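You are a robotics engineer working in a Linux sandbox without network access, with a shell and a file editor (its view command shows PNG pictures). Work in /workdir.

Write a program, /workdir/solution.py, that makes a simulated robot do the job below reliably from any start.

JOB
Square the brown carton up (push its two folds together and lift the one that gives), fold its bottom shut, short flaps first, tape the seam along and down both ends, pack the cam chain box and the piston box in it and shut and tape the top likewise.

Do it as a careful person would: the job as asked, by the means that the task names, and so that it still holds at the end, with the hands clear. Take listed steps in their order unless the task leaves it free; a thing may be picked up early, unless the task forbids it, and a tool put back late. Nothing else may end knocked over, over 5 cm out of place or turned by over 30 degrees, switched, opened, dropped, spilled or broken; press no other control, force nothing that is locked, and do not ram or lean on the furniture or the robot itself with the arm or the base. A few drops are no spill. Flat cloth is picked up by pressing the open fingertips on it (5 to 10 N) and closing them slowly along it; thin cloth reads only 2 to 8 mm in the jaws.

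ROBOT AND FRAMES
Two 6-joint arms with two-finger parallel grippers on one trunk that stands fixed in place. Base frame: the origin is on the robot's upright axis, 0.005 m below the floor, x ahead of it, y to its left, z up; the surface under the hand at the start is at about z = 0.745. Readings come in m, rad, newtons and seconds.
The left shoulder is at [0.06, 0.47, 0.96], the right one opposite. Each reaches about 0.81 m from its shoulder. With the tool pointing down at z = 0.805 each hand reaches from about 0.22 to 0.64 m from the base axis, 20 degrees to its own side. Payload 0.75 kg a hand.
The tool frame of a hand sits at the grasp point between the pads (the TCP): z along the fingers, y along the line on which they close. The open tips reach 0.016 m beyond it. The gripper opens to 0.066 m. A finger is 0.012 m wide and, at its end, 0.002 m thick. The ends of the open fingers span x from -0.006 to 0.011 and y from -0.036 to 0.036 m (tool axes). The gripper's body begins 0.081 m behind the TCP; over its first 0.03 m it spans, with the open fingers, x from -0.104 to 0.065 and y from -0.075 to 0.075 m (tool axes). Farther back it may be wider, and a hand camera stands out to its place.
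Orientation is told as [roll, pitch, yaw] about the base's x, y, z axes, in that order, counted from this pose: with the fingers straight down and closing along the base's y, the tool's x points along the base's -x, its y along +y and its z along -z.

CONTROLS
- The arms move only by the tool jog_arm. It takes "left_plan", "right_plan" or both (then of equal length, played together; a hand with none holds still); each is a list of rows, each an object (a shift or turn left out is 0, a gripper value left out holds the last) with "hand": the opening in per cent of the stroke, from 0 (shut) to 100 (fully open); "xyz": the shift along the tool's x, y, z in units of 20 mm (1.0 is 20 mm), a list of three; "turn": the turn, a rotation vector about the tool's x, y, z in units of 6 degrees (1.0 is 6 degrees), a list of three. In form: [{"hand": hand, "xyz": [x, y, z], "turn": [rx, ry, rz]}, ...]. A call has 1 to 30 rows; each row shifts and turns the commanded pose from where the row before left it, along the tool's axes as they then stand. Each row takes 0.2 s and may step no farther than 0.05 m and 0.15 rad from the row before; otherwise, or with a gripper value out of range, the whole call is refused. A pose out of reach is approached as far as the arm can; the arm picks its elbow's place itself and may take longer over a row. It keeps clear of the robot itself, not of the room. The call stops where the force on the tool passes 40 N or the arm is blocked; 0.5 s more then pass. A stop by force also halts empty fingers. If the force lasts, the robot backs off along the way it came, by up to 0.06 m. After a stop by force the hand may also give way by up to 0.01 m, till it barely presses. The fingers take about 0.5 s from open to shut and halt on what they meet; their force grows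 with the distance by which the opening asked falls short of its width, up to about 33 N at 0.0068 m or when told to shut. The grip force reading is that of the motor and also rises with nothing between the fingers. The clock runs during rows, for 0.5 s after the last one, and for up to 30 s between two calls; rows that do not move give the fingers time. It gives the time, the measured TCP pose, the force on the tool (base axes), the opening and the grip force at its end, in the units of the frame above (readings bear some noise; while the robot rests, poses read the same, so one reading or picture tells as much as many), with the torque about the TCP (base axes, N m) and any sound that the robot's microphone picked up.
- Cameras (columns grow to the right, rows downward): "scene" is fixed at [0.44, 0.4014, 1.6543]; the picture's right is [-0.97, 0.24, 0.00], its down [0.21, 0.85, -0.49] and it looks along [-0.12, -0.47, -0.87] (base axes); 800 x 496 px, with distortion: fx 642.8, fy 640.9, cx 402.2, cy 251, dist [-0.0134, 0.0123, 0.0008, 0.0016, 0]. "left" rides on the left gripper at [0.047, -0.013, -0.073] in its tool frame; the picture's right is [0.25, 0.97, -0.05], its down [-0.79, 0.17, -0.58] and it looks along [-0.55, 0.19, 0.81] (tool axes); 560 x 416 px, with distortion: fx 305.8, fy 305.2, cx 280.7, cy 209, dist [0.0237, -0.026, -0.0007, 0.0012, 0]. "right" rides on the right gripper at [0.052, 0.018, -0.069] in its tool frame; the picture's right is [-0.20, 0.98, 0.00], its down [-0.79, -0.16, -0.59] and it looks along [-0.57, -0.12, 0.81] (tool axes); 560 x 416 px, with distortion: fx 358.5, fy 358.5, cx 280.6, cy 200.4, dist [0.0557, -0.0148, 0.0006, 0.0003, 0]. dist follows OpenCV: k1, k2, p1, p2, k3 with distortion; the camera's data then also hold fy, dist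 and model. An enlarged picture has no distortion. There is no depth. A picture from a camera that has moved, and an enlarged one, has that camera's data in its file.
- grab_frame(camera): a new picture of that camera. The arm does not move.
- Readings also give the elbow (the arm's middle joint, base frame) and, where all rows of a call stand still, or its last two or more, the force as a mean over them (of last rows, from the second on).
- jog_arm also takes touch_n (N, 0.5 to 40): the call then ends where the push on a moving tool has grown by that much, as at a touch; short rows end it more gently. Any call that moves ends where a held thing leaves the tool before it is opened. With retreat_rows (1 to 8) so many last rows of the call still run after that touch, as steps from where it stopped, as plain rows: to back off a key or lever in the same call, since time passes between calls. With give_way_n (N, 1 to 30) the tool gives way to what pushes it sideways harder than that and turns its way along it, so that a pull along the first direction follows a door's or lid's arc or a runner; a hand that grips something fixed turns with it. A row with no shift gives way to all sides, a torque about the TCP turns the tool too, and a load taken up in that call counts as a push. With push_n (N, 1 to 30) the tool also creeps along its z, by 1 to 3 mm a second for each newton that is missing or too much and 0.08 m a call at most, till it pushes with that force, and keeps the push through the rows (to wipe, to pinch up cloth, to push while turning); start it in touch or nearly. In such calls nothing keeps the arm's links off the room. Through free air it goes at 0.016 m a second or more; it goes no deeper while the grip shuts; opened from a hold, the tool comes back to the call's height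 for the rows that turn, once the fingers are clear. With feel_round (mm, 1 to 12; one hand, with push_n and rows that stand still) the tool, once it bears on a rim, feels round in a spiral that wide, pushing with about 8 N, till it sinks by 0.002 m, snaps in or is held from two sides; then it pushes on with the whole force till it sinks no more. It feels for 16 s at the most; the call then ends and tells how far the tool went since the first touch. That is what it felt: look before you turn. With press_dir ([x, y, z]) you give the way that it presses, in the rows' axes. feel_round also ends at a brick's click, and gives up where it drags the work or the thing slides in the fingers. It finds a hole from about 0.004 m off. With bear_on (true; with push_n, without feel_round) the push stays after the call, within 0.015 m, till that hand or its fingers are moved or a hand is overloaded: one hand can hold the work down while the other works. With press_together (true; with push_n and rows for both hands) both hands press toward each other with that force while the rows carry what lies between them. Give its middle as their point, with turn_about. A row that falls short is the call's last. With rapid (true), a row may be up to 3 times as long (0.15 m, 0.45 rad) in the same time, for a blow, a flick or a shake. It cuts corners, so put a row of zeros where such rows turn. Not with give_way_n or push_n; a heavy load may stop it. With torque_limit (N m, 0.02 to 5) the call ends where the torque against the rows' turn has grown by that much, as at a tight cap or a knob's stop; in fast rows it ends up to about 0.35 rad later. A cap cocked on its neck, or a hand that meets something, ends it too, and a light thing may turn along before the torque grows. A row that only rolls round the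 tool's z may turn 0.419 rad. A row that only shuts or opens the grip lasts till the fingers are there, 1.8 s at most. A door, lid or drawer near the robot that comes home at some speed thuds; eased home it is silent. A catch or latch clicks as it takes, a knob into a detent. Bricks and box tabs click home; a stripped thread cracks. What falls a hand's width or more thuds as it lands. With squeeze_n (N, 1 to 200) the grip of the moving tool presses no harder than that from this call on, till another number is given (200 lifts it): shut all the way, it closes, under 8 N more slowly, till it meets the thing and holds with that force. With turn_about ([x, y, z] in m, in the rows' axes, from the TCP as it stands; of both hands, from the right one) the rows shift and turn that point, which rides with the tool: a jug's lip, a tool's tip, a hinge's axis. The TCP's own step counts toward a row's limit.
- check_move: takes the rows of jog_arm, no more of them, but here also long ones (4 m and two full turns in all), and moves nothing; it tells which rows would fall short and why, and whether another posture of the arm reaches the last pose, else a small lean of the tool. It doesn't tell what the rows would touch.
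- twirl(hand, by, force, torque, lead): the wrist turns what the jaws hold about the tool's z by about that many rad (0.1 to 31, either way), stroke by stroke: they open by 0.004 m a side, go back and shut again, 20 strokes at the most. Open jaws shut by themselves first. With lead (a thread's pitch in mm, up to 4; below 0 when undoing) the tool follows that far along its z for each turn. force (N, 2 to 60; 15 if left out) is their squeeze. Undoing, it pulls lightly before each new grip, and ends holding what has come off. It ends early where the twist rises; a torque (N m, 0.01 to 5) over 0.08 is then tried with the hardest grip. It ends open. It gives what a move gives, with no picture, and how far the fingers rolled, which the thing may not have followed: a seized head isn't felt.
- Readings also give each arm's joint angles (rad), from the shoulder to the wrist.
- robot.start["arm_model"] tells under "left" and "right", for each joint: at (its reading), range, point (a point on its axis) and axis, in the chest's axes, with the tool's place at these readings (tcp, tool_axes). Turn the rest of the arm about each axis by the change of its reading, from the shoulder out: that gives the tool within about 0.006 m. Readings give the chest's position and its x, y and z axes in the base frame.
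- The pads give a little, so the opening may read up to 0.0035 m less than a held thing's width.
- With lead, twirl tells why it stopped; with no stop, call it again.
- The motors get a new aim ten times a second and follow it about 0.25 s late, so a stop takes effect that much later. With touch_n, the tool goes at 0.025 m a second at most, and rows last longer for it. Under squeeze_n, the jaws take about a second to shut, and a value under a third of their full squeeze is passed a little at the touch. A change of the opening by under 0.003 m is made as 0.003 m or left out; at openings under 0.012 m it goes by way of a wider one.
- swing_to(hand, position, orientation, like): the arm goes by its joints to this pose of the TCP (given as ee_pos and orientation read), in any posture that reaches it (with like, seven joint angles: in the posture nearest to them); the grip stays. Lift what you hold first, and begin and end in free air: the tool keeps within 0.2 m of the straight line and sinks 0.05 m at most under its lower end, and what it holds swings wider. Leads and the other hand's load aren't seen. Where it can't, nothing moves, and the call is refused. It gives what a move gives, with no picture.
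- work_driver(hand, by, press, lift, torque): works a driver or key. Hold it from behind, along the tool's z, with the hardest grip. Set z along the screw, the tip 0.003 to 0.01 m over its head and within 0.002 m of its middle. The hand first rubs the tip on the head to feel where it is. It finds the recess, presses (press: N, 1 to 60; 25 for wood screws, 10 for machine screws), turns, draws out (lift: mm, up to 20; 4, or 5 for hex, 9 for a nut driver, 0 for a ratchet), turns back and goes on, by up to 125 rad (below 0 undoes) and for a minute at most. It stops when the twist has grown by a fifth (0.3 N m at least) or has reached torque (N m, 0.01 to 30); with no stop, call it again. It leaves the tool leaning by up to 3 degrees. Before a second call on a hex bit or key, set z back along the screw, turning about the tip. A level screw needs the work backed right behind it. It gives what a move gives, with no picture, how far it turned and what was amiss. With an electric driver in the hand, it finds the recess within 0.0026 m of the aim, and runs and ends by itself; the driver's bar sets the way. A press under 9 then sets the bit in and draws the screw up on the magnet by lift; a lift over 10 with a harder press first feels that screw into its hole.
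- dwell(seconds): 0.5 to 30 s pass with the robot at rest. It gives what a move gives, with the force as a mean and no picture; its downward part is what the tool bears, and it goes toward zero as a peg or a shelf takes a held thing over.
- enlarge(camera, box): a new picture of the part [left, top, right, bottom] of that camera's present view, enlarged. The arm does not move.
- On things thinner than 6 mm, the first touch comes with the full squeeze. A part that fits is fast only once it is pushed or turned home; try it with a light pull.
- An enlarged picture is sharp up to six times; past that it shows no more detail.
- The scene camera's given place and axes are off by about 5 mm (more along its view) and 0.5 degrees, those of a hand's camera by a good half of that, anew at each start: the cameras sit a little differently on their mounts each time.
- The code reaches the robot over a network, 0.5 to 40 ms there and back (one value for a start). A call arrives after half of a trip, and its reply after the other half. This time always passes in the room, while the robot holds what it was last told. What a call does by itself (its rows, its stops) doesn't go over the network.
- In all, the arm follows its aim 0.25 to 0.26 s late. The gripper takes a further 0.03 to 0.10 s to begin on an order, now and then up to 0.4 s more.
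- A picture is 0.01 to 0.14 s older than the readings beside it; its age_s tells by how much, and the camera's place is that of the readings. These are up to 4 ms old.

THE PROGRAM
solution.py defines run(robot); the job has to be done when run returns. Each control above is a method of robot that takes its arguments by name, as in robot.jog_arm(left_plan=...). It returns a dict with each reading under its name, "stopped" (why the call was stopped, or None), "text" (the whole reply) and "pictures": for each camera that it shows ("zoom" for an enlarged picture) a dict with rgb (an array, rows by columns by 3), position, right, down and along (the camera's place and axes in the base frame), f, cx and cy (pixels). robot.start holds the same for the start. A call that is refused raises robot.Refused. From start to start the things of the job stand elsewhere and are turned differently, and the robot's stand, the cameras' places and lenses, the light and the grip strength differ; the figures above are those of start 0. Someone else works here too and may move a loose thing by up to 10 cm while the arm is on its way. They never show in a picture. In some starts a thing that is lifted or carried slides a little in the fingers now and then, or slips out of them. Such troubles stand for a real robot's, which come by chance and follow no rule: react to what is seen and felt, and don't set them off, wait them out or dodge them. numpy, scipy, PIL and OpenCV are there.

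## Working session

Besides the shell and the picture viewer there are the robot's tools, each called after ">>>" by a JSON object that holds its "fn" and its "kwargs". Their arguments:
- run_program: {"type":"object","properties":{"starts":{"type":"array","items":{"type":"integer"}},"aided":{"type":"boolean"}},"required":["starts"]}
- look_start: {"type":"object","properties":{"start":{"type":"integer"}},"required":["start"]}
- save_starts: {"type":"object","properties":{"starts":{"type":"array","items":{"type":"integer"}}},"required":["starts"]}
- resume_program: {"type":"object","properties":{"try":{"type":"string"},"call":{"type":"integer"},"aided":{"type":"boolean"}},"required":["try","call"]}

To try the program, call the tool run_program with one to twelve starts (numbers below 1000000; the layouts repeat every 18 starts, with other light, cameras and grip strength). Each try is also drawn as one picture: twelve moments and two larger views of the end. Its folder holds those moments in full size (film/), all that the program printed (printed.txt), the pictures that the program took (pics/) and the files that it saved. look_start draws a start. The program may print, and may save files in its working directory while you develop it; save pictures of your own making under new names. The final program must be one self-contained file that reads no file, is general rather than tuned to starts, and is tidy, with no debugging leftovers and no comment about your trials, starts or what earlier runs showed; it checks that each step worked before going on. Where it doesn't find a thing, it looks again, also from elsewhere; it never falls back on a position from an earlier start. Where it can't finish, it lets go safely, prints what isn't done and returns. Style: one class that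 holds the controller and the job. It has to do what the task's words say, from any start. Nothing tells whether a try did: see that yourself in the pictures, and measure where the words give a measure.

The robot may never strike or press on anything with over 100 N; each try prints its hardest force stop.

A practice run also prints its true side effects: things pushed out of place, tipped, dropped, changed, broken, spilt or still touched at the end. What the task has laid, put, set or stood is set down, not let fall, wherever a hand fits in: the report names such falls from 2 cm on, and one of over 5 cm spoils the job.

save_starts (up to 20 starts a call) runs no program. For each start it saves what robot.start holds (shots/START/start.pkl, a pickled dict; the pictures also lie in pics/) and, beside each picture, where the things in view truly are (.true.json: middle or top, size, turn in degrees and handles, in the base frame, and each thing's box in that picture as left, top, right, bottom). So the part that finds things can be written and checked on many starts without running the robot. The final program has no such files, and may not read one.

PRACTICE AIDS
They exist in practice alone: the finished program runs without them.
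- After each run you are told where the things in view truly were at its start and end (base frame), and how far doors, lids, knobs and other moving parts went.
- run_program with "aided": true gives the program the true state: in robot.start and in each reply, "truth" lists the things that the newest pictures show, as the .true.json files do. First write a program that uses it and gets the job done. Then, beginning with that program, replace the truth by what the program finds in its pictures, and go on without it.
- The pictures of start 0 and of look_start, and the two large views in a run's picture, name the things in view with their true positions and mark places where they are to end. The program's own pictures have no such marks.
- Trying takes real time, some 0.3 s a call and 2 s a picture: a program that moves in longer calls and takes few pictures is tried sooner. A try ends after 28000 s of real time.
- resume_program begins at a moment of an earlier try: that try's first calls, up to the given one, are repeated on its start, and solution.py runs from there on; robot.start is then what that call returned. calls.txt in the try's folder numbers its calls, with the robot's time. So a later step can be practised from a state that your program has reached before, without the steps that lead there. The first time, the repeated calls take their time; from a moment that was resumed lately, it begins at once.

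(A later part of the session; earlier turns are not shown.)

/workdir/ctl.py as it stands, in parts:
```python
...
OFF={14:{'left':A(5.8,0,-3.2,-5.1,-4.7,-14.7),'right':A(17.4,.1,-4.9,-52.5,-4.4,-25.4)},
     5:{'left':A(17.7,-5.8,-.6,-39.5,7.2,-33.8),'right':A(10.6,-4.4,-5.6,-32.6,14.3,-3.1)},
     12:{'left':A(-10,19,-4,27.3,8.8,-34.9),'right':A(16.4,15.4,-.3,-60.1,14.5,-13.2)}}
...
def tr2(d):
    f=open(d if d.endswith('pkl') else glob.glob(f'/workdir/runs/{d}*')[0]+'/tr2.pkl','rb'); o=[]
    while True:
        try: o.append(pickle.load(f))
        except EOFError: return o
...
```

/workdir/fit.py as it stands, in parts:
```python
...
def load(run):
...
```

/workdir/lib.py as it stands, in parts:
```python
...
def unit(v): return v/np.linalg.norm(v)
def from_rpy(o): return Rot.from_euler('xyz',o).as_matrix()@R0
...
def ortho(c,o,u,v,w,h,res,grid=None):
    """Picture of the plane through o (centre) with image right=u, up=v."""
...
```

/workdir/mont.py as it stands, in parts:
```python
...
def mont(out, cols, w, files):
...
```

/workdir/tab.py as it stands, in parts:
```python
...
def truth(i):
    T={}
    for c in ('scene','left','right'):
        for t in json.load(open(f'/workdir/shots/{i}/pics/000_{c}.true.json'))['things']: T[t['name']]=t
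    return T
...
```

```bash
cd /workdir && for r in 016 021 034 036 039; do echo "=== $r"; cat runs/${r}_start14/solution.py; done; ls runs/039_start14; cat runs/039_start14/log.txt | cut -c1-250
```

```text
=== 016
import sys; sys.path.insert(0,'/workdir')
from ctl import *
def run(robot):
    quiet()
    c=C2(robot); z0=c.T('box')['foot_top_z'][0]; O=lambda:world(c.TT,z0)
    h='left'
    for n,to in (('chain box',A(.27,.40)),('piston box',A(.40,.40))):
        t=c.T(n); p=A(*t['centre']); a=(t['yaw']+135)%180-135; R=Rz(a*D)@R0; p[2]=z0+.022
        c.travel(h,p+.09*Z,R,O()); c.show(h,'over'); c.to(h,p+.05*Z); c.show(h); c.settle(h); c.show(h,'settled'); c.to(h,p); c.show(h)
        c.grip(h,0,5,squeeze_n=10); print(c.r['text']); c.by(h,.08*Z); c.show(h)
        c.go(left=[(A(*to,p[2]+.08),Rz(-90*D)@R0),(A(*to,p[2]),None)]); c.show(h); c.grip(h,100); c.by(h,.1*Z); print(c.T(n))
    C=c.T(' carton'); u=Rz(C['yaw']*D)@X; v=np.cross(Z,u); o=A(*C['centre']); o[2]=z0
    P={'left':o-.105*u,'right':o+.2*u}
    for h in SH:
        c.travel(h,P[h]+.08*Z,frame(-Z+(.3*u if h=='left' else 0),x=-v),O()); c.grip(h,0,squeeze_n=200); c.to(h,P[h]+.035*Z); c.show(h); c.settle(h); c.show(h)
    for z in (.027,.024,.021,.018):
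        c.go(**{h:(P[h]+z*Z,None) for h in SH}); c.show('left'); c.show('right'); c.state('','w')
    c.mark('drag')
    for i in range(3):
        c.go(**{h:(c.aim(h)[0]+A(-.01,.05,0),None) for h in SH},step=.01); c.show('left'); c.show('right'); c.state('','w')
    c.go(**{h:(c.aim(h)[0]+.1*Z,None) for h in SH}); c.state()
    c.pic('scene','s'); c.mark('end')
=== 021
import sys; sys.path.insert(0,'/workdir')
from ctl import *
TIP=A(.003,0,.016)
def run(robot):
    quiet()
    c=C2(robot); z0=c.T('box')['foot_top_z'][0]
    t=45*D; sg={'left':1,'right':-1}
    def tips(tag):
        for h in SH:
            p,Rr=c.pose(h); print(tag,h[0],fm((p+Rr@TIP-o)@np.c_[u,v,Z]*1e3,0),'F',fm(c.F(h)@np.c_[u,v,Z]),end=' ')
        c.state('','w')
    c.go(**{h:(c.aim(h)[0]+.02*Z,None) for h in SH})
    zl,zr=3.5,11
    C=c.T('left wall'); v=-unit(A(*C['axis'])); u=np.cross(v,Z); o=A(*C['centre'])+.035*u; o[2]=z0
    R={h:frame(-Z*np.cos(t)+sg[h]*u*np.sin(t),x=-v) for h in SH}
    P={'left':o-.128*u+zl*Z/1e3-.003*v,'right':o+.30*u+zr*Z/1e3-.006*v}; P={h:P[h]-R[h]@TIP for h in SH}
    c.go(**{h:[(P[h]-sg[h]*u*.02+.01*Z,R[h]),(P[h]-sg[h]*u*.01,R[h]),(P[h]+sg[h]*u*.009,R[h])] for h in SH},step=.004)
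    c.by('left',.004*u)
    def B(th,d):
        b=.24*u+.17*(u*np.cos(th*D)+Z*np.sin(th*D))
        return (o-.12*u+b-unit(b)*d+.005*Z-.006*v-R['right']@TIP,None)
    c.go(right=[B(2,.012),B(5,.025)],step=.004); tips(5)
    for th,d in ((10,.025),(20,.02),(30,.015),(45,.012),(60,.01),(75,.01),(90,.01)):
        c.go(right=B(th,d),step=.008); tips(th)
        if th in (45,90): c.pic('scene','s',at=o+.09*u,size=.8); c.pic('left','l');c.pic('right','r')
    c.mark('square')
    c.by('right',.05*u+.04*Z,step=.01); tips('free')
    for i in range(3): c.wait(3); c.state()
    c.by('right',.05*u+.1*Z); c.state()
    c.pic('scene','s',at=o+.09*u,size=.8)
    c.mark('e')
=== 034
import sys; sys.path.insert(0,'/workdir')
from ctl import *
def run(robot):
    quiet()
    c=C2(robot); z0=c.T('box')['foot_top_z'][0]; sg={'left':1,'right':-1}
    C=c.T(' carton'); u=Rz(C['yaw']*D)@X; v=np.cross(Z,u); o=A(*C['centre']); o[2]=z0
    m=o+.0885*Z; O=world(c.TT,z0); O['carton']=(m,np.c_[u,v,Z],A(.125,.14,.09))
    Rl=frame(u*.6-Z*.8,x=-v)
    def B(th,d): return (o-.06*u+.17*(u*np.cos(th*D)+Z*np.sin(th*D))+(.007-d)*Z-Rl@TIP,Rl)
    c.travel('left',*B(94,-.04),O); c.to('left',*B(94,.005),step=.008); c.show('left','top')
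    c.by('right',-.06*c.aim('right')[1][:,2],step=.01); c.state('right off','w')
    R={h:rv(-u*90*D)@frame(sg[h]*u,x=-Z) for h in SH}
    P=lambda h,m,d,a=0:(m-sg[h]*u*(.1235+d)-rv(-u*a*D)@R[h]@TIP,rv(-u*a*D)@R[h])
    c.go(left=[B(t,.004) for t in (105,115,125,134)],step=.008); c.state('over','w')
    m=m+.01*Z
    c.travel('right',*P('right',m,.04),O,pick=lambda q:-q[4],grip=100); c.to('right',*P('right',m,.003)); c.state('over','w')
    c.go(left=[B(t,.003) for t in (125,115,105,92)],step=.008); c.state('back','w')
    c.by('left',.04*Z,step=.008); c.state('free','w')
    c.travel('left',*P('left',m,.06),O,pick=lambda q:-q[4],grip=100)
    c.mark('ready'); c.state()
    c.go(**{h:P(h,m,-.008) for h in SH},step=.006)
    for h in SH: c.show(h,'clamp')
    c.state(); c.go(**{h:P(h,m+.09*Z,-.008) for h in SH},step=.01); c.state('up','w')
    c.go(**{h:P(h,m+.09*Z,-.008,90) for h in SH},turn=.08); c.state('turned','w'); c.pic('scene','s')
    m=o+.138*Z+.02*v; c.go(**{h:P(h,m,-.008,90) for h in SH},step=.006); c.state('down'); c.mark('down')
    c.go(**{h:P(h,m,.025,90) for h in SH},step=.006); c.state('free'); c.mark('standing')
    m,_=carton(c)
    def F(h,a,r=.055):
        n=sg[h]*u; p=m-.1215*n+.047*Z; t=np.interp(a,[0,130],[35,65])*D; R=frame(n*np.cos(t)-Z*np.sin(t),x=Z); a=a*D
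        return p+r*(Z*np.cos(a)+n*np.sin(a))+.002*(Z*np.sin(a)-n*np.cos(a))-R@TIP,R
    c.go(**{h:F(h,-25,.06) for h in SH})
    for a0,a,t in ((0,20,0),(0,45,0),(0,90,0),(20,90,20),(30,130,0),(50,130,20)):
        ok=c.go(**{h:[F(h,x) for x in np.linspace(a0,a,8)] for h in SH},step=.007)
        if t: c.wait(t)
        c.state(f'held {a} {t} {fm(c.ext("left"),1)} {fm(c.ext("right"),1)}','wb')
        if not t and a>20: c.pic('scene','s',at=m+.05*Z,size=.6)
        ok=ok and c.T('left bottom flap')['now']>a-30
        c.go(**{h:[F(h,x) for x in np.linspace(a,a0,8)] for h in SH},step=.007); c.state('free','wb')
        if not ok: break
    c.go(**{h:(c.aim(h)[0]+.06*Z+sg[h]*.08*Y,None) for h in SH})
    c.wait(20); c.mark('e'); c.state()
=== 036
import sys; sys.path.insert(0,'/workdir')
from ctl import *
def run(robot):
    quiet()
    c=C2(robot); z0=c.T('box')['foot_top_z'][0]; sg={'left':1,'right':-1}; h='right'
    m,Rc=carton(c); u=Rc[:,0]; v=np.cross(Z,u); O=world(c.TT,z0); O['carton']=(m,Rc,A(.125,.09,.14)); del O[c.T('gun')['name']]
    def F(h,a,r=.05):
        n=sg[h]*u; p=m-.1215*n+.047*Z; t=np.interp(a,[0,150],[35,78])*D; R=frame(n*np.cos(t)-Z*np.sin(t),x=Z); a=a*D
        return p+r*(Z*np.cos(a)+n*np.sin(a))+.002*(Z*np.sin(a)-n*np.cos(a))-R@TIP,R
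    c.go(**{h:F(h,-25,.06) for h in SH})
    for a0,a,t in ((0,148,20),(65,148,30)):
        assert c.go(**{h:[F(h,x) for x in np.linspace(a0,a,12)] for h in SH},step=.007)
        c.wait(t); c.state(f'held {a} {t} {fm(c.ext("left"),1)} {fm(c.ext("right"),1)}','wb')
        c.go(**{h:[F(h,x) for x in np.linspace(a,65,6)] for h in SH},step=.01); c.state('free','wb')
    c.go(**{h:(c.aim(h)[0]+.06*Z+sg[h]*.08*Y,None) for h in SH})
    R=frame(-Z-.4*u,x=-u); p=m-.087*v+.125*Z
    c.travel(h,p+.06*Z,R,O,pick=lambda q:-q[4]); c.to(h,p); c.grip(h,0,4); c.show(h,'pinch'); m1=A(.39,-.03,m[2]+.002)
    c.go(right=[(m+(m1-m)*t+Rz(t*55*D)@(p-m),Rz(t*55*D)@R) for t in np.linspace(0,1,8)],turn=.05); c.state('yawed'); c.grip(h,100); c.by(h,.06*Z); c.state()
    m,Rc=(m1,Rz(55*D)@Rc) if 'dry' in os.getcwd() else carton(c); u=Rc[:,0]; v=np.cross(Z,u); O['carton']=(m,Rc,A(.125,.09,.14))
    def F(h,a,r=.06):
        n=-sg[h]*v; p=m-.087*n+.05*Z; R=frame(n*.75-Z*.65,x=Z); a=a*D
        return p+r*(Z*np.cos(a)+n*np.sin(a))+.003*(Z*np.sin(a)-n*np.cos(a))-R@TIP,R
    for h in SH: c.travel(h,*F(h,-35,.07),O,pick=lambda q:-q[4])
    assert c.go(**{h:[F(h,x) for x in np.linspace(-10,90,8)] for h in SH},step=.007); c.wait(30); c.wait(30); c.state('held'); c.mark('long')
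    c.go(**{h:[F(h,x) for x in np.linspace(88,20,5)] for h in SH},step=.01); c.state('free'); c.pic('scene','s',at=m+.05*Z,size=.6)
    c.go(**{h:(c.aim(h)[0]+.07*Z+sg[h]*.05*Y,None) for h in SH})
    h='right'; G=c.T('gun'); Rw=Rz(G['yaw']*D); g=A(*G['centre']); R=Rw@R0; p=g+Rw@A(-.048,-.0175,-.004)
    c.travel(h,p+.08*Z,R,O,pick=lambda q:-q[4],grip=80); c.to(h,p); c.grip(h,0,4,squeeze_n=200); c.pic(h); c.wait(); g0,Rg=grasp(c); g0=R.T@(g-p); Rg=R0
    k=A(.146,-.058,-.029); tip=g+Rw@k; R1=gunR(-X,30)@Rg.T; w=lg(R1@R.T); kt=R.T@(tip-p)
    c.go(right=[(tip+A(-.1,.08,0)*t+.002*Z-rv(w*t)@R@kt,rv(w*t)@R) for t in np.linspace(.1,1,10)]); grasp(c)
    c.load[h]=(.26,g0+Rg@A(.02,0,0)); c.by(h,.06*Z); grasp(c); c.mark('gun')
    ro=g0+Rg@ROLLER
    def at(s,z,b):
        R=gunR(-u,b)@Rg.T; return (m-u*s+(.0535+z)*Z-R@ro,R)
    if 'dry' not in os.getcwd(): m,Rc=carton(c); u=Rc[:,0]
    c.travel(h,*at(-.17,-.055,-5),O,extra=gunballs(g0,Rg),pick=lambda q:-q[4]); print(c.goal[h]/D)
    if 'dry' not in os.getcwd(): g0,Rg=grasp(c); ro=g0+Rg@ROLLER
    Rl=frame(u-1.3*Z,x=-Z); L=lambda z:(m-u*.07+(.0535+z)*Z-Rl@TIP,Rl)
    O['carton']=(m,Rc,A(.125,.09,.115)); c.travel('left',*L(.1),O,pick=lambda q:-q[4]); c.to('left',*L(-.008),step=.006); c.show('left'); c.state('hold'); c.mark('hold')
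    def rel(tag):
        p,R=c.pose(h); print(tag,'roller',fm((p+R@ro-m-.0535*Z)@np.c_[-u,v,Z]*1e3),'X',fm(c.ext(h)),'F',fm(c.F(h)),'L',fm(c.ext('left')),[t for t in c.r['truth'] if 'tape' in t['name'] and 'gun' not in t['name']]); c.state(); grasp(c)
        zoom(c,'left','l',m+u*.1+.04*Z,.25); c.pic('scene','s',at=m+u*.1+.04*Z,size=.4)
    c.to(h,*at(-.126,-.055,-5),step=.005); rel('wall')
    c.to(h,*at(-.126,-.0,-5),step=.005); rel('wall top')
    c.go(right=[at(-.1235,.003,0),at(-.05,.003,10)],step=.005); rel('top'); c.mark('top')
    c.to(h,*at(-.02,.04,10),step=.005); rel('lifted'); c.mark('e')
=== 039
import sys; sys.path.insert(0,'/workdir')
from job import *
def run(robot):
    quiet()
    c=Job(robot); h='right'; m,u,v=c.mem['lane']=c.box(); at,rel,on=c.at,c.rel,c.on; E=.1235
    for b,F in ((-45,6),(-70,9)):
        c.to(h,*on(-E,-.06,-90,b,0,.01)); c.to(h,*on(-E,-.06,-90,b,F),step=.005); rel(f'wall {b}')
        c.to(h,*on(-E,-.005,-90,b,F),step=.005); stuck='heard' in c.r['text']; rel('wall top')
        c.to(h,*on(-E,-.005,-90,b,0,.025),step=.005); rel('off',True)
        if stuck: break
    c.go(right=[on(-E,-.005,-90,b,F),on(-E,0,-45,b/2,4),on(-E,0,0,0,4),on(-.02,0,0,20,4)],step=.005); rel('top')
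    c.by('left',.04*Z); c.by('left',-.04*u)
    R=frame(-v*.8+u*.6-1.2*Z,x=-Z)
    c.go(left=[(c.aim('left')[0]+.12*v,None),c.L(-.02,.14,.04,R)],grip={'left':0})
    c.to(h,*on(.06,0,0,35,4),step=.005); rel('alone')
    c.to('left',*c.L(-.05,.05,.03,R)); c.to('left',*c.L(-.05,.05,-.018,R),step=.006); c.mem['lane']=c.box()
    c.to(h,*on(E,0,0,50,3),step=.005); rel('edge'); c.mark('edge')
    c.go(right=[on(E,0,30,52,2),on(E,0,60,55,2),on(E,0,90,58,2)],step=.004); rel('round')
    c.go(right=[on(E,-.01,90,58,4),on(E,-.065,90,58,4)],step=.004); rel('down'); c.mark('down')
    for b in (45,33):
        c.to(h,*on(E,-.065,90,b,3),turn=.03); rel(b,False)
    c.to(h,*at(.19,-.04,30),step=.005); c.by('left',.05*Z); c.by('left',.1*v+.03*Z,grip={'left':100}); c.by(h,.1*Z); c.mark('cut')
    c.put_gun(); c.mark('back')
    look(c,'left',m-u*.12+.03*Z,m-u*.3+v*.05+.14*Z,c.O(.06)); c.pic('left','near')
    look(c,h,m+u*.12+.03*Z,m+u*.24-v*.2+.12*Z,c.O(.06)); c.pic(h,'far'); c.mark('e')
calls.txt
film
film.png
log.txt
pics
printed.txt
solution.py
tr2.pkl
v00_s.pkl
v00_s.png
v01_near.pkl
v01_near.png
v02_far.pkl
v02_far.png
state from /workdir/runs/037_start14/tr2.pkl
wall -45 X (-3 -1 -0) F (-21 12 -12) T -0.82 L (1 1 8)    grasp (61 -20 -1) 2.0 -22.6 
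   roller (-133 0 -61) fb=89.1 kb=90.3 lb=90.0 rb=90.0 (384 -43 884) u (0.86 -0.52 0.00) t (-0.00 -0.00 -1.00)
NOTE heard: rip
wall top X (-3 1 -1) F (-4 0 -14) T -0.73 L (1 1 8)    grasp (61 -21 -1) 2.1 -23.9 
   roller (-131 0 -11) fb=89.1 kb=90.3 lb=90.0 rb=90.0 (384 -43 884) u (0.86 -0.52 0.00) t (-0.00 -0.00 -1.00)
off X (1 -2 1) F (18 -14 -2) T -0.12 L (1 1 8)    grasp (61 -21 -1) 2.1 -23.2 
   roller (-167 1 -5) fb=89.1 kb=90.3 lb=90.0 rb=90.0 (384 -43 884) u (0.86 -0.52 0.00) t (-0.00 -0.00 -1.00)
NOTE heard: rip
NOTE heard: rip
NOTE heard: rip, rip, rip
top X (0 -2 2) F (-3 16 -1) T -0.09 L (1 1 8)    grasp (60 -14 -3) -0.4 -16.9 
   roller (-17 -5 11) fb=90.1 kb=90.3 lb=90.0 rb=90.0 (384 -43 884) u (0.86 -0.52 0.00) t (-0.00 -0.00 -1.00)
NOTE heard: rip, rip, rip, rip
alone X (-0 1 3) F (-6 -12 1) T -0.2 L (-1 0 0)    grasp (59 -14 -3) 0.1 -16.3 
   roller (63 -4 11) fb=90.1 kb=90.3 lb=90.0 rb=90.0 (386 -41 884) u (0.86 -0.52 0.00) t (-0.00 -0.00 -1.00)
NOTE heard: rip, rip
edge X (-0 -3 1) F (-10 -14 -4) T 0.26 L (1 -0 5)    grasp (59 -14 -3) -0.1 -17.4 
   roller (133 -4 1) fb=90.1 kb=90.3 lb=90.0 rb=90.0 (384 -46 884) u (0.86 -0.52 0.00) t (-0.00 -0.00 -1.00)
MARK edge 419.2
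round X (-1 -4 1) F (-8 -11 -2) T 0.43 L (1 -0 5)    grasp (58 -14 -3) 0.3 -16.1 
   roller (135 -4 6) fb=90.1 kb=90.3 lb=90.0 rb=90.0 (384 -46 884) u (0.86 -0.52 0.00) t (-0.00 -0.00 -1.00)
NOTE heard: rip
down X (1 0 1) F (0 0 2) T 0.56 L (0 -1 5)    grasp (58 -14 -4) -0.3 -15.5 
   roller (133 -5 -60) fb=90.1 kb=90.3 lb=90.0 rb=90.0 (384 -46 884) u (0.86 -0.52 0.00) t (-0.00 -0.00 -1.00)
MARK down 426.3
45 X (0 -2 -1) F (10 15 -11) T 0.36 L (0 -1 5)    grasp (59 -12 -4) -0.8 -14.8 
   roller (133 -9 -66) fb=90.1 kb=90.3 lb=90.0 rb=90.0 (384 -46 884) u (0.86 -0.52 0.00) t (-0.00 -0.00 -1.00)
NOTE heard: snap
33 X (3 -5 1) F (13 14 -7) T 0.7 L (-2 -1 5)    grasp (60 -13 -5) -1.4 -15.6 
   roller (141 -9 -60) fb=90.1 kb=90.3 lb=90.0 rb=90.0 (386 -46 884) u (0.86 -0.51 0.00) t (-0.00 -0.00 -1.00)
MARK cut 438.9
{'name': 'red tape gun', 'centre': [0.441, -0.507, 0.776], 'size': [0.307, 0.125, 0.058], 'yaw': -15.0, 'tilt': 0, 'foot_top_z': [0.747, 0.805], 'handles': [[0.346, -0.499, 0.776]], 'time': 461.6}
MARK back 462.6
MARK e 474.9
```

```bash
cd /workdir && cat sfm.py; cat idf2.py; cat tab.py; cat mont.py; python3 -c "
from tab import truth
for k,v in truth(14).items(): print(v)
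"
```

```text
from lib import *
import glob,sys,itertools
from scipy.optimize import least_squares
from scipy.sparse import lil_matrix
run=sys.argv[1]
F=sorted(glob.glob(f'runs/{run}/v*.pkl')); V=[pickle.load(open(f,'rb')) for f in F]; names=[f.split('_')[-1][:-4] for f in F]
sift=cv2.SIFT_create(contrastThreshold=.025); K=[]
for c,r in V:
    g=cv2.cvtColor(c['rgb'],cv2.COLOR_RGB2GRAY); k,d=sift.detectAndCompute(g,None)
    uv=np.array([p.pt for p in k]); Rc=np.column_stack([c['right'],c['down'],c['along']])
    n=ray(c,uv)@Rc; d=np.sqrt(d/d.sum(1,keepdims=True))
    K.append((n[:,:2]/n[:,2:],d.astype('f4'),Rc,A(*c['position'])))
par={}
def find(a):
    while par.setdefault(a,a)!=a: a=par[a]
    return a
bf=cv2.BFMatcher(); npair=0
for i,j in itertools.combinations(range(len(V)),2):
    m=[a for a,b in bf.knnMatch(K[i][1],K[j][1],k=2) if a.distance<.72*b.distance]
    if len(m)<14: continue
    I=np.array([(a.queryIdx,a.trainIdx) for a in m]); a=K[i][0][I[:,0]]; b=K[j][0][I[:,1]]
    da=np.c_[a,np.ones(len(a))]@K[i][2].T; db=np.c_[b,np.ones(len(b))]@K[j][2].T
    n=np.cross(da,db); t=K[j][3]-K[i][3]; nn=(n*n).sum(1)
    sa=(np.cross(t,db)*n).sum(1)/nn; sb=(np.cross(t,da)*n).sum(1)/nn
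    ok=(abs(n@t)/np.sqrt(nn)<.07)&(sa>.1)&(sb>.1)&(sa<2)
    if ok.sum()<14: continue
    I,a,b=I[ok],a[ok],b[ok]
    E,inl=cv2.findEssentialMat(a,b,np.eye(3),cv2.RANSAC,.999,.003)
    if inl is None or inl.sum()<14: continue
    npair+=1
    for p,q in I[inl.ravel()>0]: par[find((i,p))]=find((j,q))
tr={}
for a in list(par): tr.setdefault(find(a),[]).append(a)
tr=[t for t in tr.values() if len(t)>=3 and len({i for i,_ in t})==len(t)]
P=[];obs=[]
for t in tr:
    M=np.zeros((3,3));b=np.zeros(3)
    for i,p in t:
        d=unit(K[i][2]@np.r_[K[i][0][p],1]); Q=np.eye(3)-np.outer(d,d); M+=Q; b+=Q@K[i][3]
    if np.linalg.eigvalsh(M)[0]<.02: continue
    obs+=[(i,len(P),*K[i][0][p]) for i,p in t]; P.append(np.linalg.solve(M,b))
obs=np.array(obs); P=np.array(P); print(npair,len(P),len(obs))
R=np.array([k[2] for k in K]); C=np.array([k[3] for k in K]); R00=R.copy(); C00=C.copy(); n=len(V)
import scipy.sparse as sp, scipy.sparse.linalg as sl
def skew(v):
    S=np.zeros(v.shape+(3,)); S[...,0,1]=-v[...,2];S[...,0,2]=v[...,1];S[...,1,2]=-v[...,0]; return S-np.swapaxes(S,-1,-2)
ci=obs[:,0].astype(int); pi=obs[:,1].astype(int)
for it in range(40):
    sc=max(.001,.05*.75**it)
    d=P[pi]-C[ci]; L=np.einsum('nji,nj->ni',R[ci],d); z=np.maximum(L[:,2],.05); e=L[:,:2]/z[:,None]-obs[:,2:]
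    w=1/sc/np.sqrt(1+(e*e).sum(1)/sc**2/2)
    Jl=np.zeros((len(e),2,3)); Jl[:,0,0]=Jl[:,1,1]=1/z; Jl[:,:,2]=-L[:,:2]/z[:,None]**2
    Jp=Jl@np.swapaxes(R[ci],1,2)*w[:,None,None]; Jc=np.concatenate([-Jp,Jp@skew(d)],2)
    rows=np.arange(2*len(e)).reshape(-1,2,1)
    J=sp.coo_matrix((np.concatenate([Jc,Jp],2).ravel(),(np.broadcast_to(rows,(len(e),2,9)).ravel(),np.broadcast_to(np.c_[ci[:,None]*6+np.arange(6),6*n+pi[:,None]*3+np.arange(3)][:,None],(len(e),2,9)).ravel())),shape=(2*len(e),6*n+3*len(P))).tocsr()
    pw=np.r_[np.tile([1/.01]*3+[1/.05]*3,n),np.ones(3*len(P))*3]**2
    x=np.r_[np.c_[C-C00,lg(R@np.swapaxes(R00,1,2))].ravel(),np.zeros(3*len(P))]
    H=(J.T@J+sp.diags(pw)).tocsc(); dx=-sl.spsolve(H,J.T@(e*w[:,None]).ravel()+pw*x)
    u=dx[:6*n].reshape(n,6); C+=u[:,:3]; R=rv(u[:,3:])@R; P+=dx[6*n:].reshape(-1,3)
en=np.linalg.norm(e,axis=1); print('median px',np.median(en)*330,(en<.004).mean())
cnt=np.bincount(ci[en<.004],minlength=n)
pickle.dump(dict(names=names,R=R,C=C,R0=R00,C0=C00,cnt=cnt,P=P,obs=obs[en<.004],rd=[v[1] for v in V]),open(f'runs/{run}/sfm.pk','wb'))
if len(sys.argv)>2:
  for i in range(n): print(names[i],cnt[i],((C[i]-C00[i])*1e3).round(1),(lg(R[i]@R00[i].T)/D).round(2),(lg(R00[i].T@R[i])/D).round(2))
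from lib import *
def grav(h,q):
    p,R,pts,ax=fk(h,q,True); s,e,w=pts[0],pts[2],pts[3]
    ms=[(1,.8,s+(e-s)*.69),(2,.32,e+(w-e)*.35),(3,.41,e+(w-e)*.84),(4,.115,w+R[:,2]*.047),(5,.6,w+R@A(-.025,0,.11))]
    return np.array([sum(a@np.cross(c-o,-9.81*m*Z) for k,m,c in ms if k>=j) for j,(o,a) in enumerate(zip(pts,ax))])
if __name__=='__main__':
 for run in ('015_start14','015_start5','015_start12'):
  T=trace(run)
  for h in SH:
    rows=[]; prev=None
    for cmd,r,kw in T:
        qm=q6(h,r[h+'_joint angles']); S=ik(h,*cmd[h])
        if not S: continue
        qc=min(S,key=lambda a:abs(a-qm).sum())
        if prev is not None and abs(qc-prev).max()>1e-4:
            q=min(ik(h,A(*r[h+'_ee_pos']),from_rpy(r[h+'_orientation'])),key=lambda a:abs(a-qm).sum())
            p,R,pts,ax=fk(h,q,True)
            J=np.array([np.r_[np.cross(a,pts[-1]-o),a] for o,a in zip(pts,ax)]).T
            rows.append((q-qc,qc-prev,grav(h,q),J.T@np.r_[r[h+'_wrist_force'],r[h+'_ft_torque']],q-qm))
        prev=qc
    e,dq,G,tau,dd=[np.array([r[i] for r in rows]) for i in range(5)]
    print(run,h,len(e),'ik-vs-joint',dd.mean(0)*1e3,dd.std(0)*1e3)
    for j in range(6):
        m=abs(dq[:,j])>.08
        M=np.c_[np.sign(dq[m,j]),G[m,j],np.ones(m.sum())]; x=np.linalg.lstsq(M,e[m,j],rcond=None)[0]
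        M2=np.c_[tau[m,j],G[m,j],np.ones(m.sum())]; x2=np.linalg.lstsq(M2,e[m,j],rcond=None)[0]
        print('  j',j,'fric,grav,off',(x*1e3).round(1),'res',((e[m,j]-M@x).std()*1e3).round(1),'| tau',(x2*1e3).round(1),((e[m,j]-M2@x2).std()*1e3).round(1),'G',G[m,j].mean().round(2),G[m,j].std().round(2))
import json,pickle,sys
def truth(i):
    T={}
    for c in ('scene','left','right'):
        for t in json.load(open(f'/workdir/shots/{i}/pics/000_{c}.true.json'))['things']: T[t['name']]=t
    return T
if __name__=='__main__':
  for i in map(int,sys.argv[1:]):
    T=truth(i)
    s=pickle.load(open(f'shots/{i}/start.pkl','rb'))
    def f(n):
        for k,t in T.items():
            if k.endswith(n): return f"{k[:6]} {t.get('centre',t.get('top'))} {t['yaw']}".replace(', ',',')
    print(i,i%18,f('inside'),f('tape gun'),f('chain box'),f('piston box'),s['pictures']['scene']['position'].round(2))
#!/usr/bin/env python3
"""mont.py out cols width files..."""
import sys, cv2, numpy as np, os
def mont(out, cols, w, files):
    ims=[]
    for f in files:
        im=cv2.imread(f) if isinstance(f,str) else f
        im=cv2.resize(im,(w,int(im.shape[0]*w/im.shape[1])),interpolation=cv2.INTER_AREA)
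        if isinstance(f,str): cv2.putText(im,os.path.basename(f)[:-4],(4,14),0,0.45,(0,255,0),1)
        ims.append(im)
    rows=[]
    for i in range(0,len(ims),cols):
        r=ims[i:i+cols]; h=max(x.shape[0] for x in r)
        r=[np.pad(x,((0,h-x.shape[0]),(0,0),(0,0))) for x in r]+[np.zeros((h,w,3),np.uint8)]*(cols-len(r))
        rows.append(np.hstack(r))
    cv2.imwrite(out,np.vstack(rows))
if __name__=='__main__': mont(sys.argv[1],int(sys.argv[2]),int(sys.argv[3]),sys.argv[4:])
{'name': 'brown carton', 'centre': [0.39, -0.14, 0.749], 'size': [0.24, 0.101, 0.004], 'yaw': -87.0, 'tilt': 0, 'foot_top_z': [0.747, 0.751]}
{'name': 'cam chain box', 'centre': [0.37, 0.198, 0.761], 'size': [0.108, 0.051, 0.028], 'yaw': -102.0, 'tilt': 0, 'foot_top_z': [0.747, 0.775]}
{'name': 'brown carton inside', 'top': [0.346, -0.142, 0.836], 'size': [0.228, 0.158], 'yaw': -87.0}
{'name': 'piston box', 'centre': [0.479, 0.224, 0.773], 'size': [0.074, 0.053, 0.051], 'yaw': -32.0, 'tilt': 0, 'foot_top_z': [0.747, 0.798]}
{'name': 'brown carton left wall', 'centre': [0.389, -0.105, 0.756], 'moves': 'turns', 'axis': [-1.0, -0.05, 0.0], 'pivot': [0.393, -0.19, 0.757], 'now': 2.0, 'shut_open': [90.0, 0.0], 'box': [263, -9, 490, 79]}
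{'name': 'brown carton left bottom flap', 'centre': [0.299, -0.109, 0.756], 'handles': [[0.265, -0.138, 0.757]], 'moves': 'turns', 'axis': [0.05, -1.0, 0.03], 'pivot': [0.342, -0.107, 0.756], 'now': 0.0, 'shut_open': [90.0, 0.0]}
{'name': 'brown carton front bottom flap', 'centre': [0.297, -0.145, 0.749], 'handles': [[0.26, -0.107, 0.749]], 'moves': 'turns', 'axis': [-0.05, 1.0, 0.0], 'pivot': [0.34, -0.143, 0.749], 'now': 0.0, 'shut_open': [90.0, 0.0]}
{'name': 'brown carton left top flap', 'centre': [0.479, -0.101, 0.756], 'handles': [[0.513, -0.099, 0.756]], 'moves': 'turns', 'axis': [-0.05, 1.0, -0.03], 'pivot': [0.435, -0.103, 0.756], 'now': 0.0, 'shut_open': [90.0, 0.0], 'box': [286, 32, 478, 157]}
{'name': 'brown carton front top flap', 'centre': [0.484, -0.136, 0.749], 'handles': [[0.519, -0.134, 0.749]], 'moves': 'turns', 'axis': [0.05, -1.0, 0.0], 'pivot': [0.441, -0.138, 0.749], 'now': 0.0, 'shut_open': [90.0, 0.0], 'box': [281, 78, 304, 156]}
{'name': 'brown carton back wall', 'centre': [0.398, -0.31, 0.759], 'moves': 'turns', 'axis': [-1.0, -0.05, 0.0], 'pivot': [0.404, -0.43, 0.757], 'now': 178.0, 'shut_open': [90.0, 0.0], 'box': [-3, -9, 286, 134]}
{'name': 'brown carton back bottom flap', 'centre': [0.305, -0.314, 0.759], 'handles': [[0.272, -0.355, 0.759]], 'moves': 'turns', 'axis': [0.05, -1.0, 0.0], 'pivot': [0.348, -0.312, 0.759], 'now': 0.0, 'shut_open': [90.0, 0.0], 'box': [-2, -8, 83, 18]}
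{'name': 'brown carton back top flap', 'centre': [0.492, -0.306, 0.759], 'handles': [[0.527, -0.304, 0.759]], 'moves': 'turns', 'axis': [-0.05, 1.0, 0.0], 'pivot': [0.449, -0.308, 0.759], 'now': 0.0, 'shut_open': [90.0, 0.0], 'box': [55, 84, 299, 191]}
{'name': 'brown carton right wall', 'centre': [0.4, -0.345, 0.752], 'moves': 'turns', 'axis': [-1.0, -0.05, 0.0], 'pivot': [0.396, -0.26, 0.751], 'now': 2.0, 'shut_open': [90.0, 0.0]}
{'name': 'brown carton right bottom flap', 'centre': [0.31, -0.349, 0.752], 'handles': [[0.274, -0.324, 0.751]], 'moves': 'turns', 'axis': [-0.05, 1.0, -0.03], 'pivot': [0.353, -0.347, 0.752], 'now': -0.0, 'shut_open': [90.0, 0.0]}
{'name': 'brown carton right top flap', 'centre': [0.49, -0.341, 0.752], 'handles': [[0.525, -0.339, 0.752]], 'moves': 'turns', 'axis': [0.05, -1.0, 0.03], 'pivot': [0.447, -0.343, 0.752], 'now': -0.0, 'shut_open': [90.0, 0.0]}
{'name': 'red tape gun', 'centre': [0.438, -0.503, 0.776], 'size': [0.307, 0.125, 0.058], 'yaw': -14.0, 'tilt': 0, 'foot_top_z': [0.747, 0.805], 'handles': [[0.343, -0.497, 0.776]], 'box': [-4, 106, 60, 242]}
```

View /workdir/start0/pics/000_scene.png

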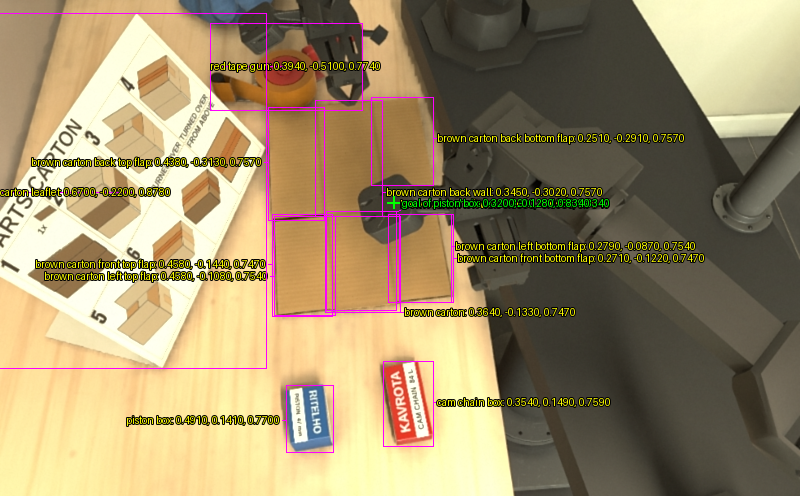

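```bash
cd /workdir && python3 mont.py view/a.png 3 560 runs/039_start14/v0*.png; ls runs/039_start14/film; cat runs/039_start14/printed.txt | head -30
```

```text
00_370s.png
01_381s.png
02_381s.png
03_403s.png
04_403s.png
05_425s.png
06_425s.png
07_450s.png
08_450s.png
09_475s.png
10_475s.png
11_475s.png
```

View /workdir/view/a.png

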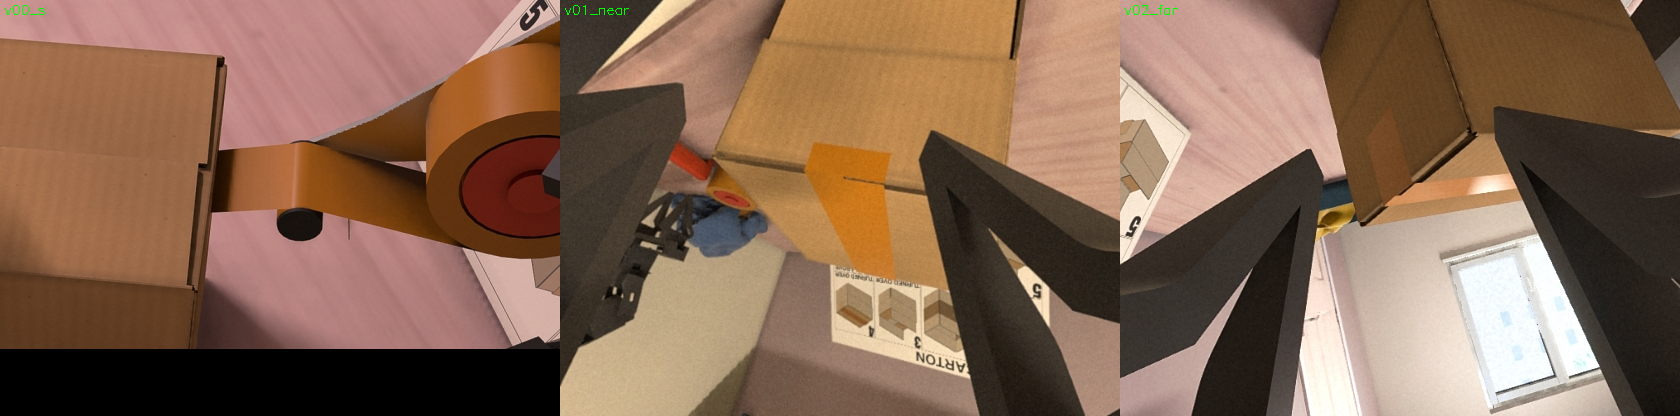

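```bash
cd /workdir && cat > /tmp/a.py <<'E'
from job import *
from mont import mont
T=tr2('039'); st,r=T[-1]
m,u,v=A(.386,-.046,.884),unit(A(.86,-.51,0)),None; v=np.cross(Z,u)
ims=[]
for f,h,s in (('v01_near','left',-1),('v02_far','right',1)):
    c,r=pickle.load(open(f'runs/039_start14/{f}.pkl','rb'))
    p,R=A(*r[h+'_ee_pos']),from_rpy(r[h+'_orientation']); q=min(ik(h,p,R),key=lambda a:abs(a-q6(h,r[h+'_joint angles'])).sum())
    p1,R1=fk(h,q+OFF[14][h]*1e-3); M=R1@R.T; c=dict(c); c['position']=p1+M@(c['position']-p)
    for a in ('right','down','along'): c[a]=M@c[a]
    ims.append(ortho(c,m+s*u*.1235+.0535*Z,s*v,Z,.2,.2,.0004,.01))
ims.append(cv2.resize(cv2.imread('runs/039_start14/v02_far.png')[60:260,200:400],None,fx=2.5,fy=2.5,interpolation=cv2.INTER_CUBIC))
mont('view/a.png',3,500,ims)
E
PYTHONPATH=. python3 /tmp/a.py; ls runs/015_start14/ | head -50
```

```text
T.pkl
calls.txt
film
film.png
log.txt
pics
printed.txt
sfm.pk
solution.py
trace.pkl
v00_left.pkl
v00_left.png
v01_left.pkl
v01_left.png
v02_left.pkl
v02_left.png
v03_left.pkl
v03_left.png
v04_left.pkl
v04_left.png
v05_left.pkl
v05_left.png
v06_left.pkl
v06_left.png
v07_left.pkl
v07_left.png
v08_left.pkl
v08_left.png
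v09_left.pkl
v09_left.png
v10_left.pkl
v10_left.png
v11_left.pkl
v11_left.png
v12_left.pkl
v12_left.png
v13_left.pkl
v13_left.png
v14_left.pkl
v14_left.png
v15_left.pkl
v15_left.png
v16_left.pkl
v16_left.png
v17_left.pkl
v17_left.png
v18_left.pkl
v18_left.png
v19_left.pkl
v19_left.pngTraceback (most recent call last):
  File "/tmp/a.py", line 1, in <module>
    from job import *
  File "/workdir/job.py", line 2, in <module>
    from ctl import *
  File "/workdir/ctl.py", line 2, in <module>
    from lib import *
  File "/workdir/lib.py", line 2, in <module>
    import numpy as np, cv2, pickle
ModuleNotFoundError: No module named 'cv2'
```

View /workdir/view/a.png

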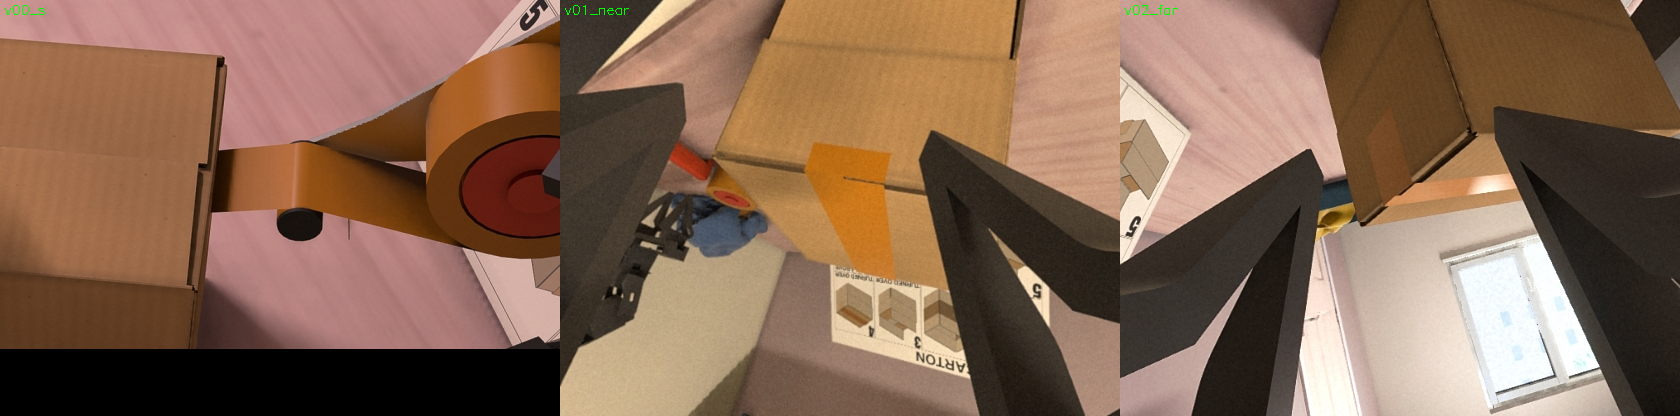

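```bash
cd /workdir && python3 - < /tmp/a.py
```

```text
(no output)
```

View /workdir/view/a.png

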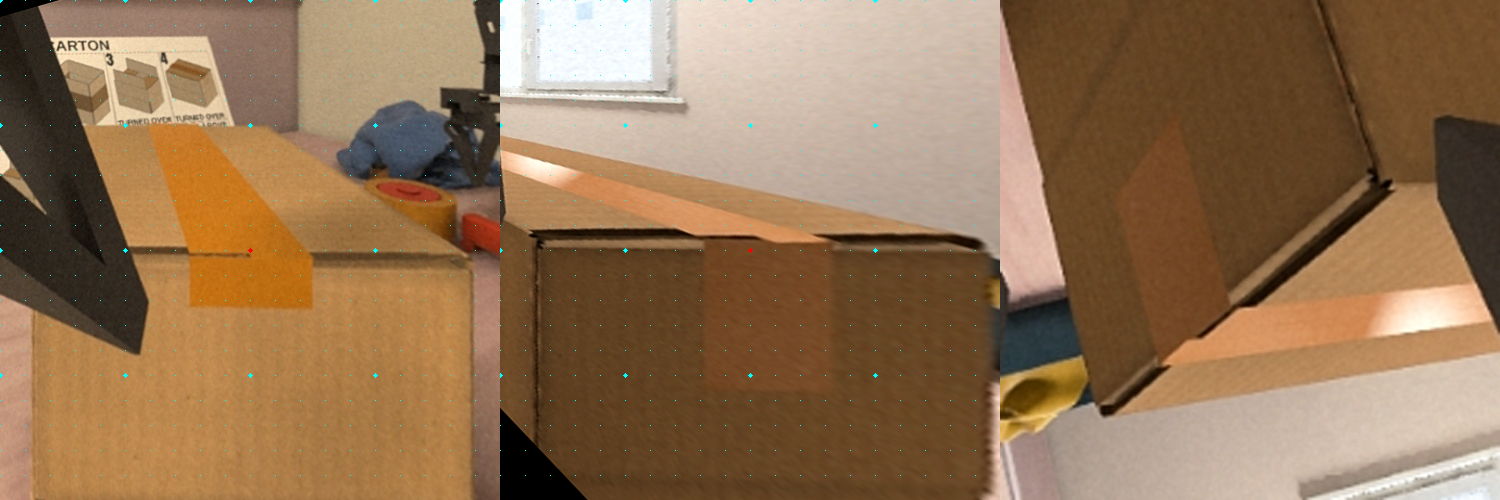

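```bash
cd /workdir
python3 - <<'E'
from tab import truth
from lib import *
import os
for i in list(range(18))+[18,19,36,1000]:
    T=truth(i); o=[]
    for n,t in T.items():
        if 'flap' in n or 'wall' in n or 'inside' in n: continue
        k={'carton':'C','box':n[:1]+'b','gun':'G','leaflet':'L'}.get(n.split()[-1],n[-8:])
        o.append(f"{k}{t.get('centre',t.get('top'))[:2]}{t.get('yaw',0):.0f}"+(str([int(x*1000) for x in t['size']]) if k in('C','cb','pb') else '')+(f"z{t['foot_top_z'][0]}" if k=='pb' else '')+(n[:3]+str(t['size'][0]) if k=='G' else ''))
    print(i,' '.join(sorted(o)).replace(', ',',').replace('0.','.'))
E
```

```text
0 C[.364,-.133]-97[240,101,4] G[.394,-.51]25red.307 L[.67,-.22]-119 cb[.354,.149]-94[106,50,27] pb[.491,.141]86[72,52,50]z.745
1 C[.497,-.258]-125[240,101,4] cb[.376,.102]91[106,50,27] pb[.536,.017]150[73,52,50]z.747
2 G[.464,-.524]9red.307 L[.682,-.118]-84 cb[.333,.177]-95[105,50,27] pb[.464,.18]-123[72,52,50]z.74
3 C[.43,-.106]-80[240,101,4] G[.442,-.512]15red.307 cb[.368,.182]-74[103,49,26] pb[.574,.228]-116[71,51,49]z.732
4 C[.372,-.147]-98[240,101,4] cb[.385,.217]124[108,51,28] pb[.521,.166]78[74,53,51]z.742
5 C[.422,-.101]-87[240,101,4] G[.495,-.521]-9red.307 L[.784,-.103]-95 cb[.325,.145]5[104,49,26] ow towel[.649,.409]0 owel tub[.617,.413]-91 pb[.479,.146]-108[71,51,49]z.74
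6 C[.392,-.082]-64[240,101,4] cb[.279,.212]-91[109,52,28] pb[.379,.214]114[75,54,52]z.743
7 C[.41,-.241]-112[240,101,4] G[.315,-.707]-15red.307 L[.714,-.404]-118 cb[.371,-.027]129[105,49,27] pb[.475,-.024]-16[71,51,49]z.744
8 C[.419,-.091]-81[240,101,4] cb[.359,.222]-66[103,49,26] pb[.459,.171]125[70,51,49]z.75
9 C[.443,-.109]-85[240,101,4] cb[.352,.145]153[107,50,27] pb[.432,.219]-69[73,52,50]z.742
10 G[.374,-.474]-24red.307 L[.66,-.109]-98 cb[.375,.271]168[105,50,27] ow towel[.677,.415]0 owel tub[.65,.42]-103 pb[.533,.183]-110[72,52,50]z.736
11 C[.381,-.018]-85[240,101,4] cb[.256,.292]-129[110,52,28] ow towel[.459,.583]0 owel tub[.433,.574]-75 pb[.37,.272]125[75,54,52]z.735
12 C[.467,-.086]-106[240,101,4] G[.502,-.473]0red.307 L[.777,-.001]-102 cb[.379,.217]36[108,51,28] pb[.533,.221]130[74,53,51]z.745
13 C[.37,-.1]-62[240,101,4] cb[.327,.134]-176[107,50,27] pb[.442,.165]172[73,52,50]z.744
14 C[.39,-.14]-87[240,101,4] G[.438,-.503]-14red.307 cb[.37,.198]-102[108,51,28] pb[.479,.224]-32[74,53,51]z.747
15 C[.433,-.11]-84[240,101,4] cb[.446,.224]14[105,49,27] pb[.571,.158]150[71,51,49]z.734
16 C[.411,-.143]-78[240,101,4] G[.466,-.508]-24red.307 cb[.353,.13]103[102,48,26] pb[.489,.237]22[70,50,48]z.748
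17 C[.446,-.138]-94[240,101,4] G[.399,-.57]6red.307 cb[.485,.074]-92[105,50,27] pb[.594,.092]120[72,52,50]z.73
18 C[.364,-.133]-97[240,101,4] G[.394,-.51]25red.307 L[.67,-.22]-119 cb[.354,.149]-94[106,50,27] pb[.491,.141]86[72,52,50]z.745
19 C[.497,-.258]-125[240,101,4] cb[.376,.102]91[106,50,27] pb[.536,.017]150[73,52,50]z.747
36 C[.364,-.133]-97[240,101,4] G[.394,-.51]25red.307 L[.67,-.219]-119 cb[.354,.149]-94[106,50,27] pb[.491,.141]86[72,52,50]z.745
1000 C[.312,-.116]-95[240,101,4] G[.374,-.474]-24red.307 L[.66,-.109]-98 cb[.375,.271]168[105,50,27] pb[.533,.183]-110[72,52,50]z.736
```

```bash
cd /workdir && cat > /tmp/a.py <<'E'
from job import *
from mont import mont
ims=[]
for i in (0,5,10,12,2,7):
    c=pickle.load(open(f'shots/{i}/start.pkl','rb'))['pictures']['scene']
    ims.append(ortho(c,A(.1,0,.835),-Y,X,1.3,.6,.0017,.02))
mont('view/a.png',2,764,ims)
E
python3 - < /tmp/a.py; python3 mont.py view/b.png 3 530 shots/{1,3,4,6,8,9,11,13,15}/pics/000_scene.png
```

```text
(no output)
```

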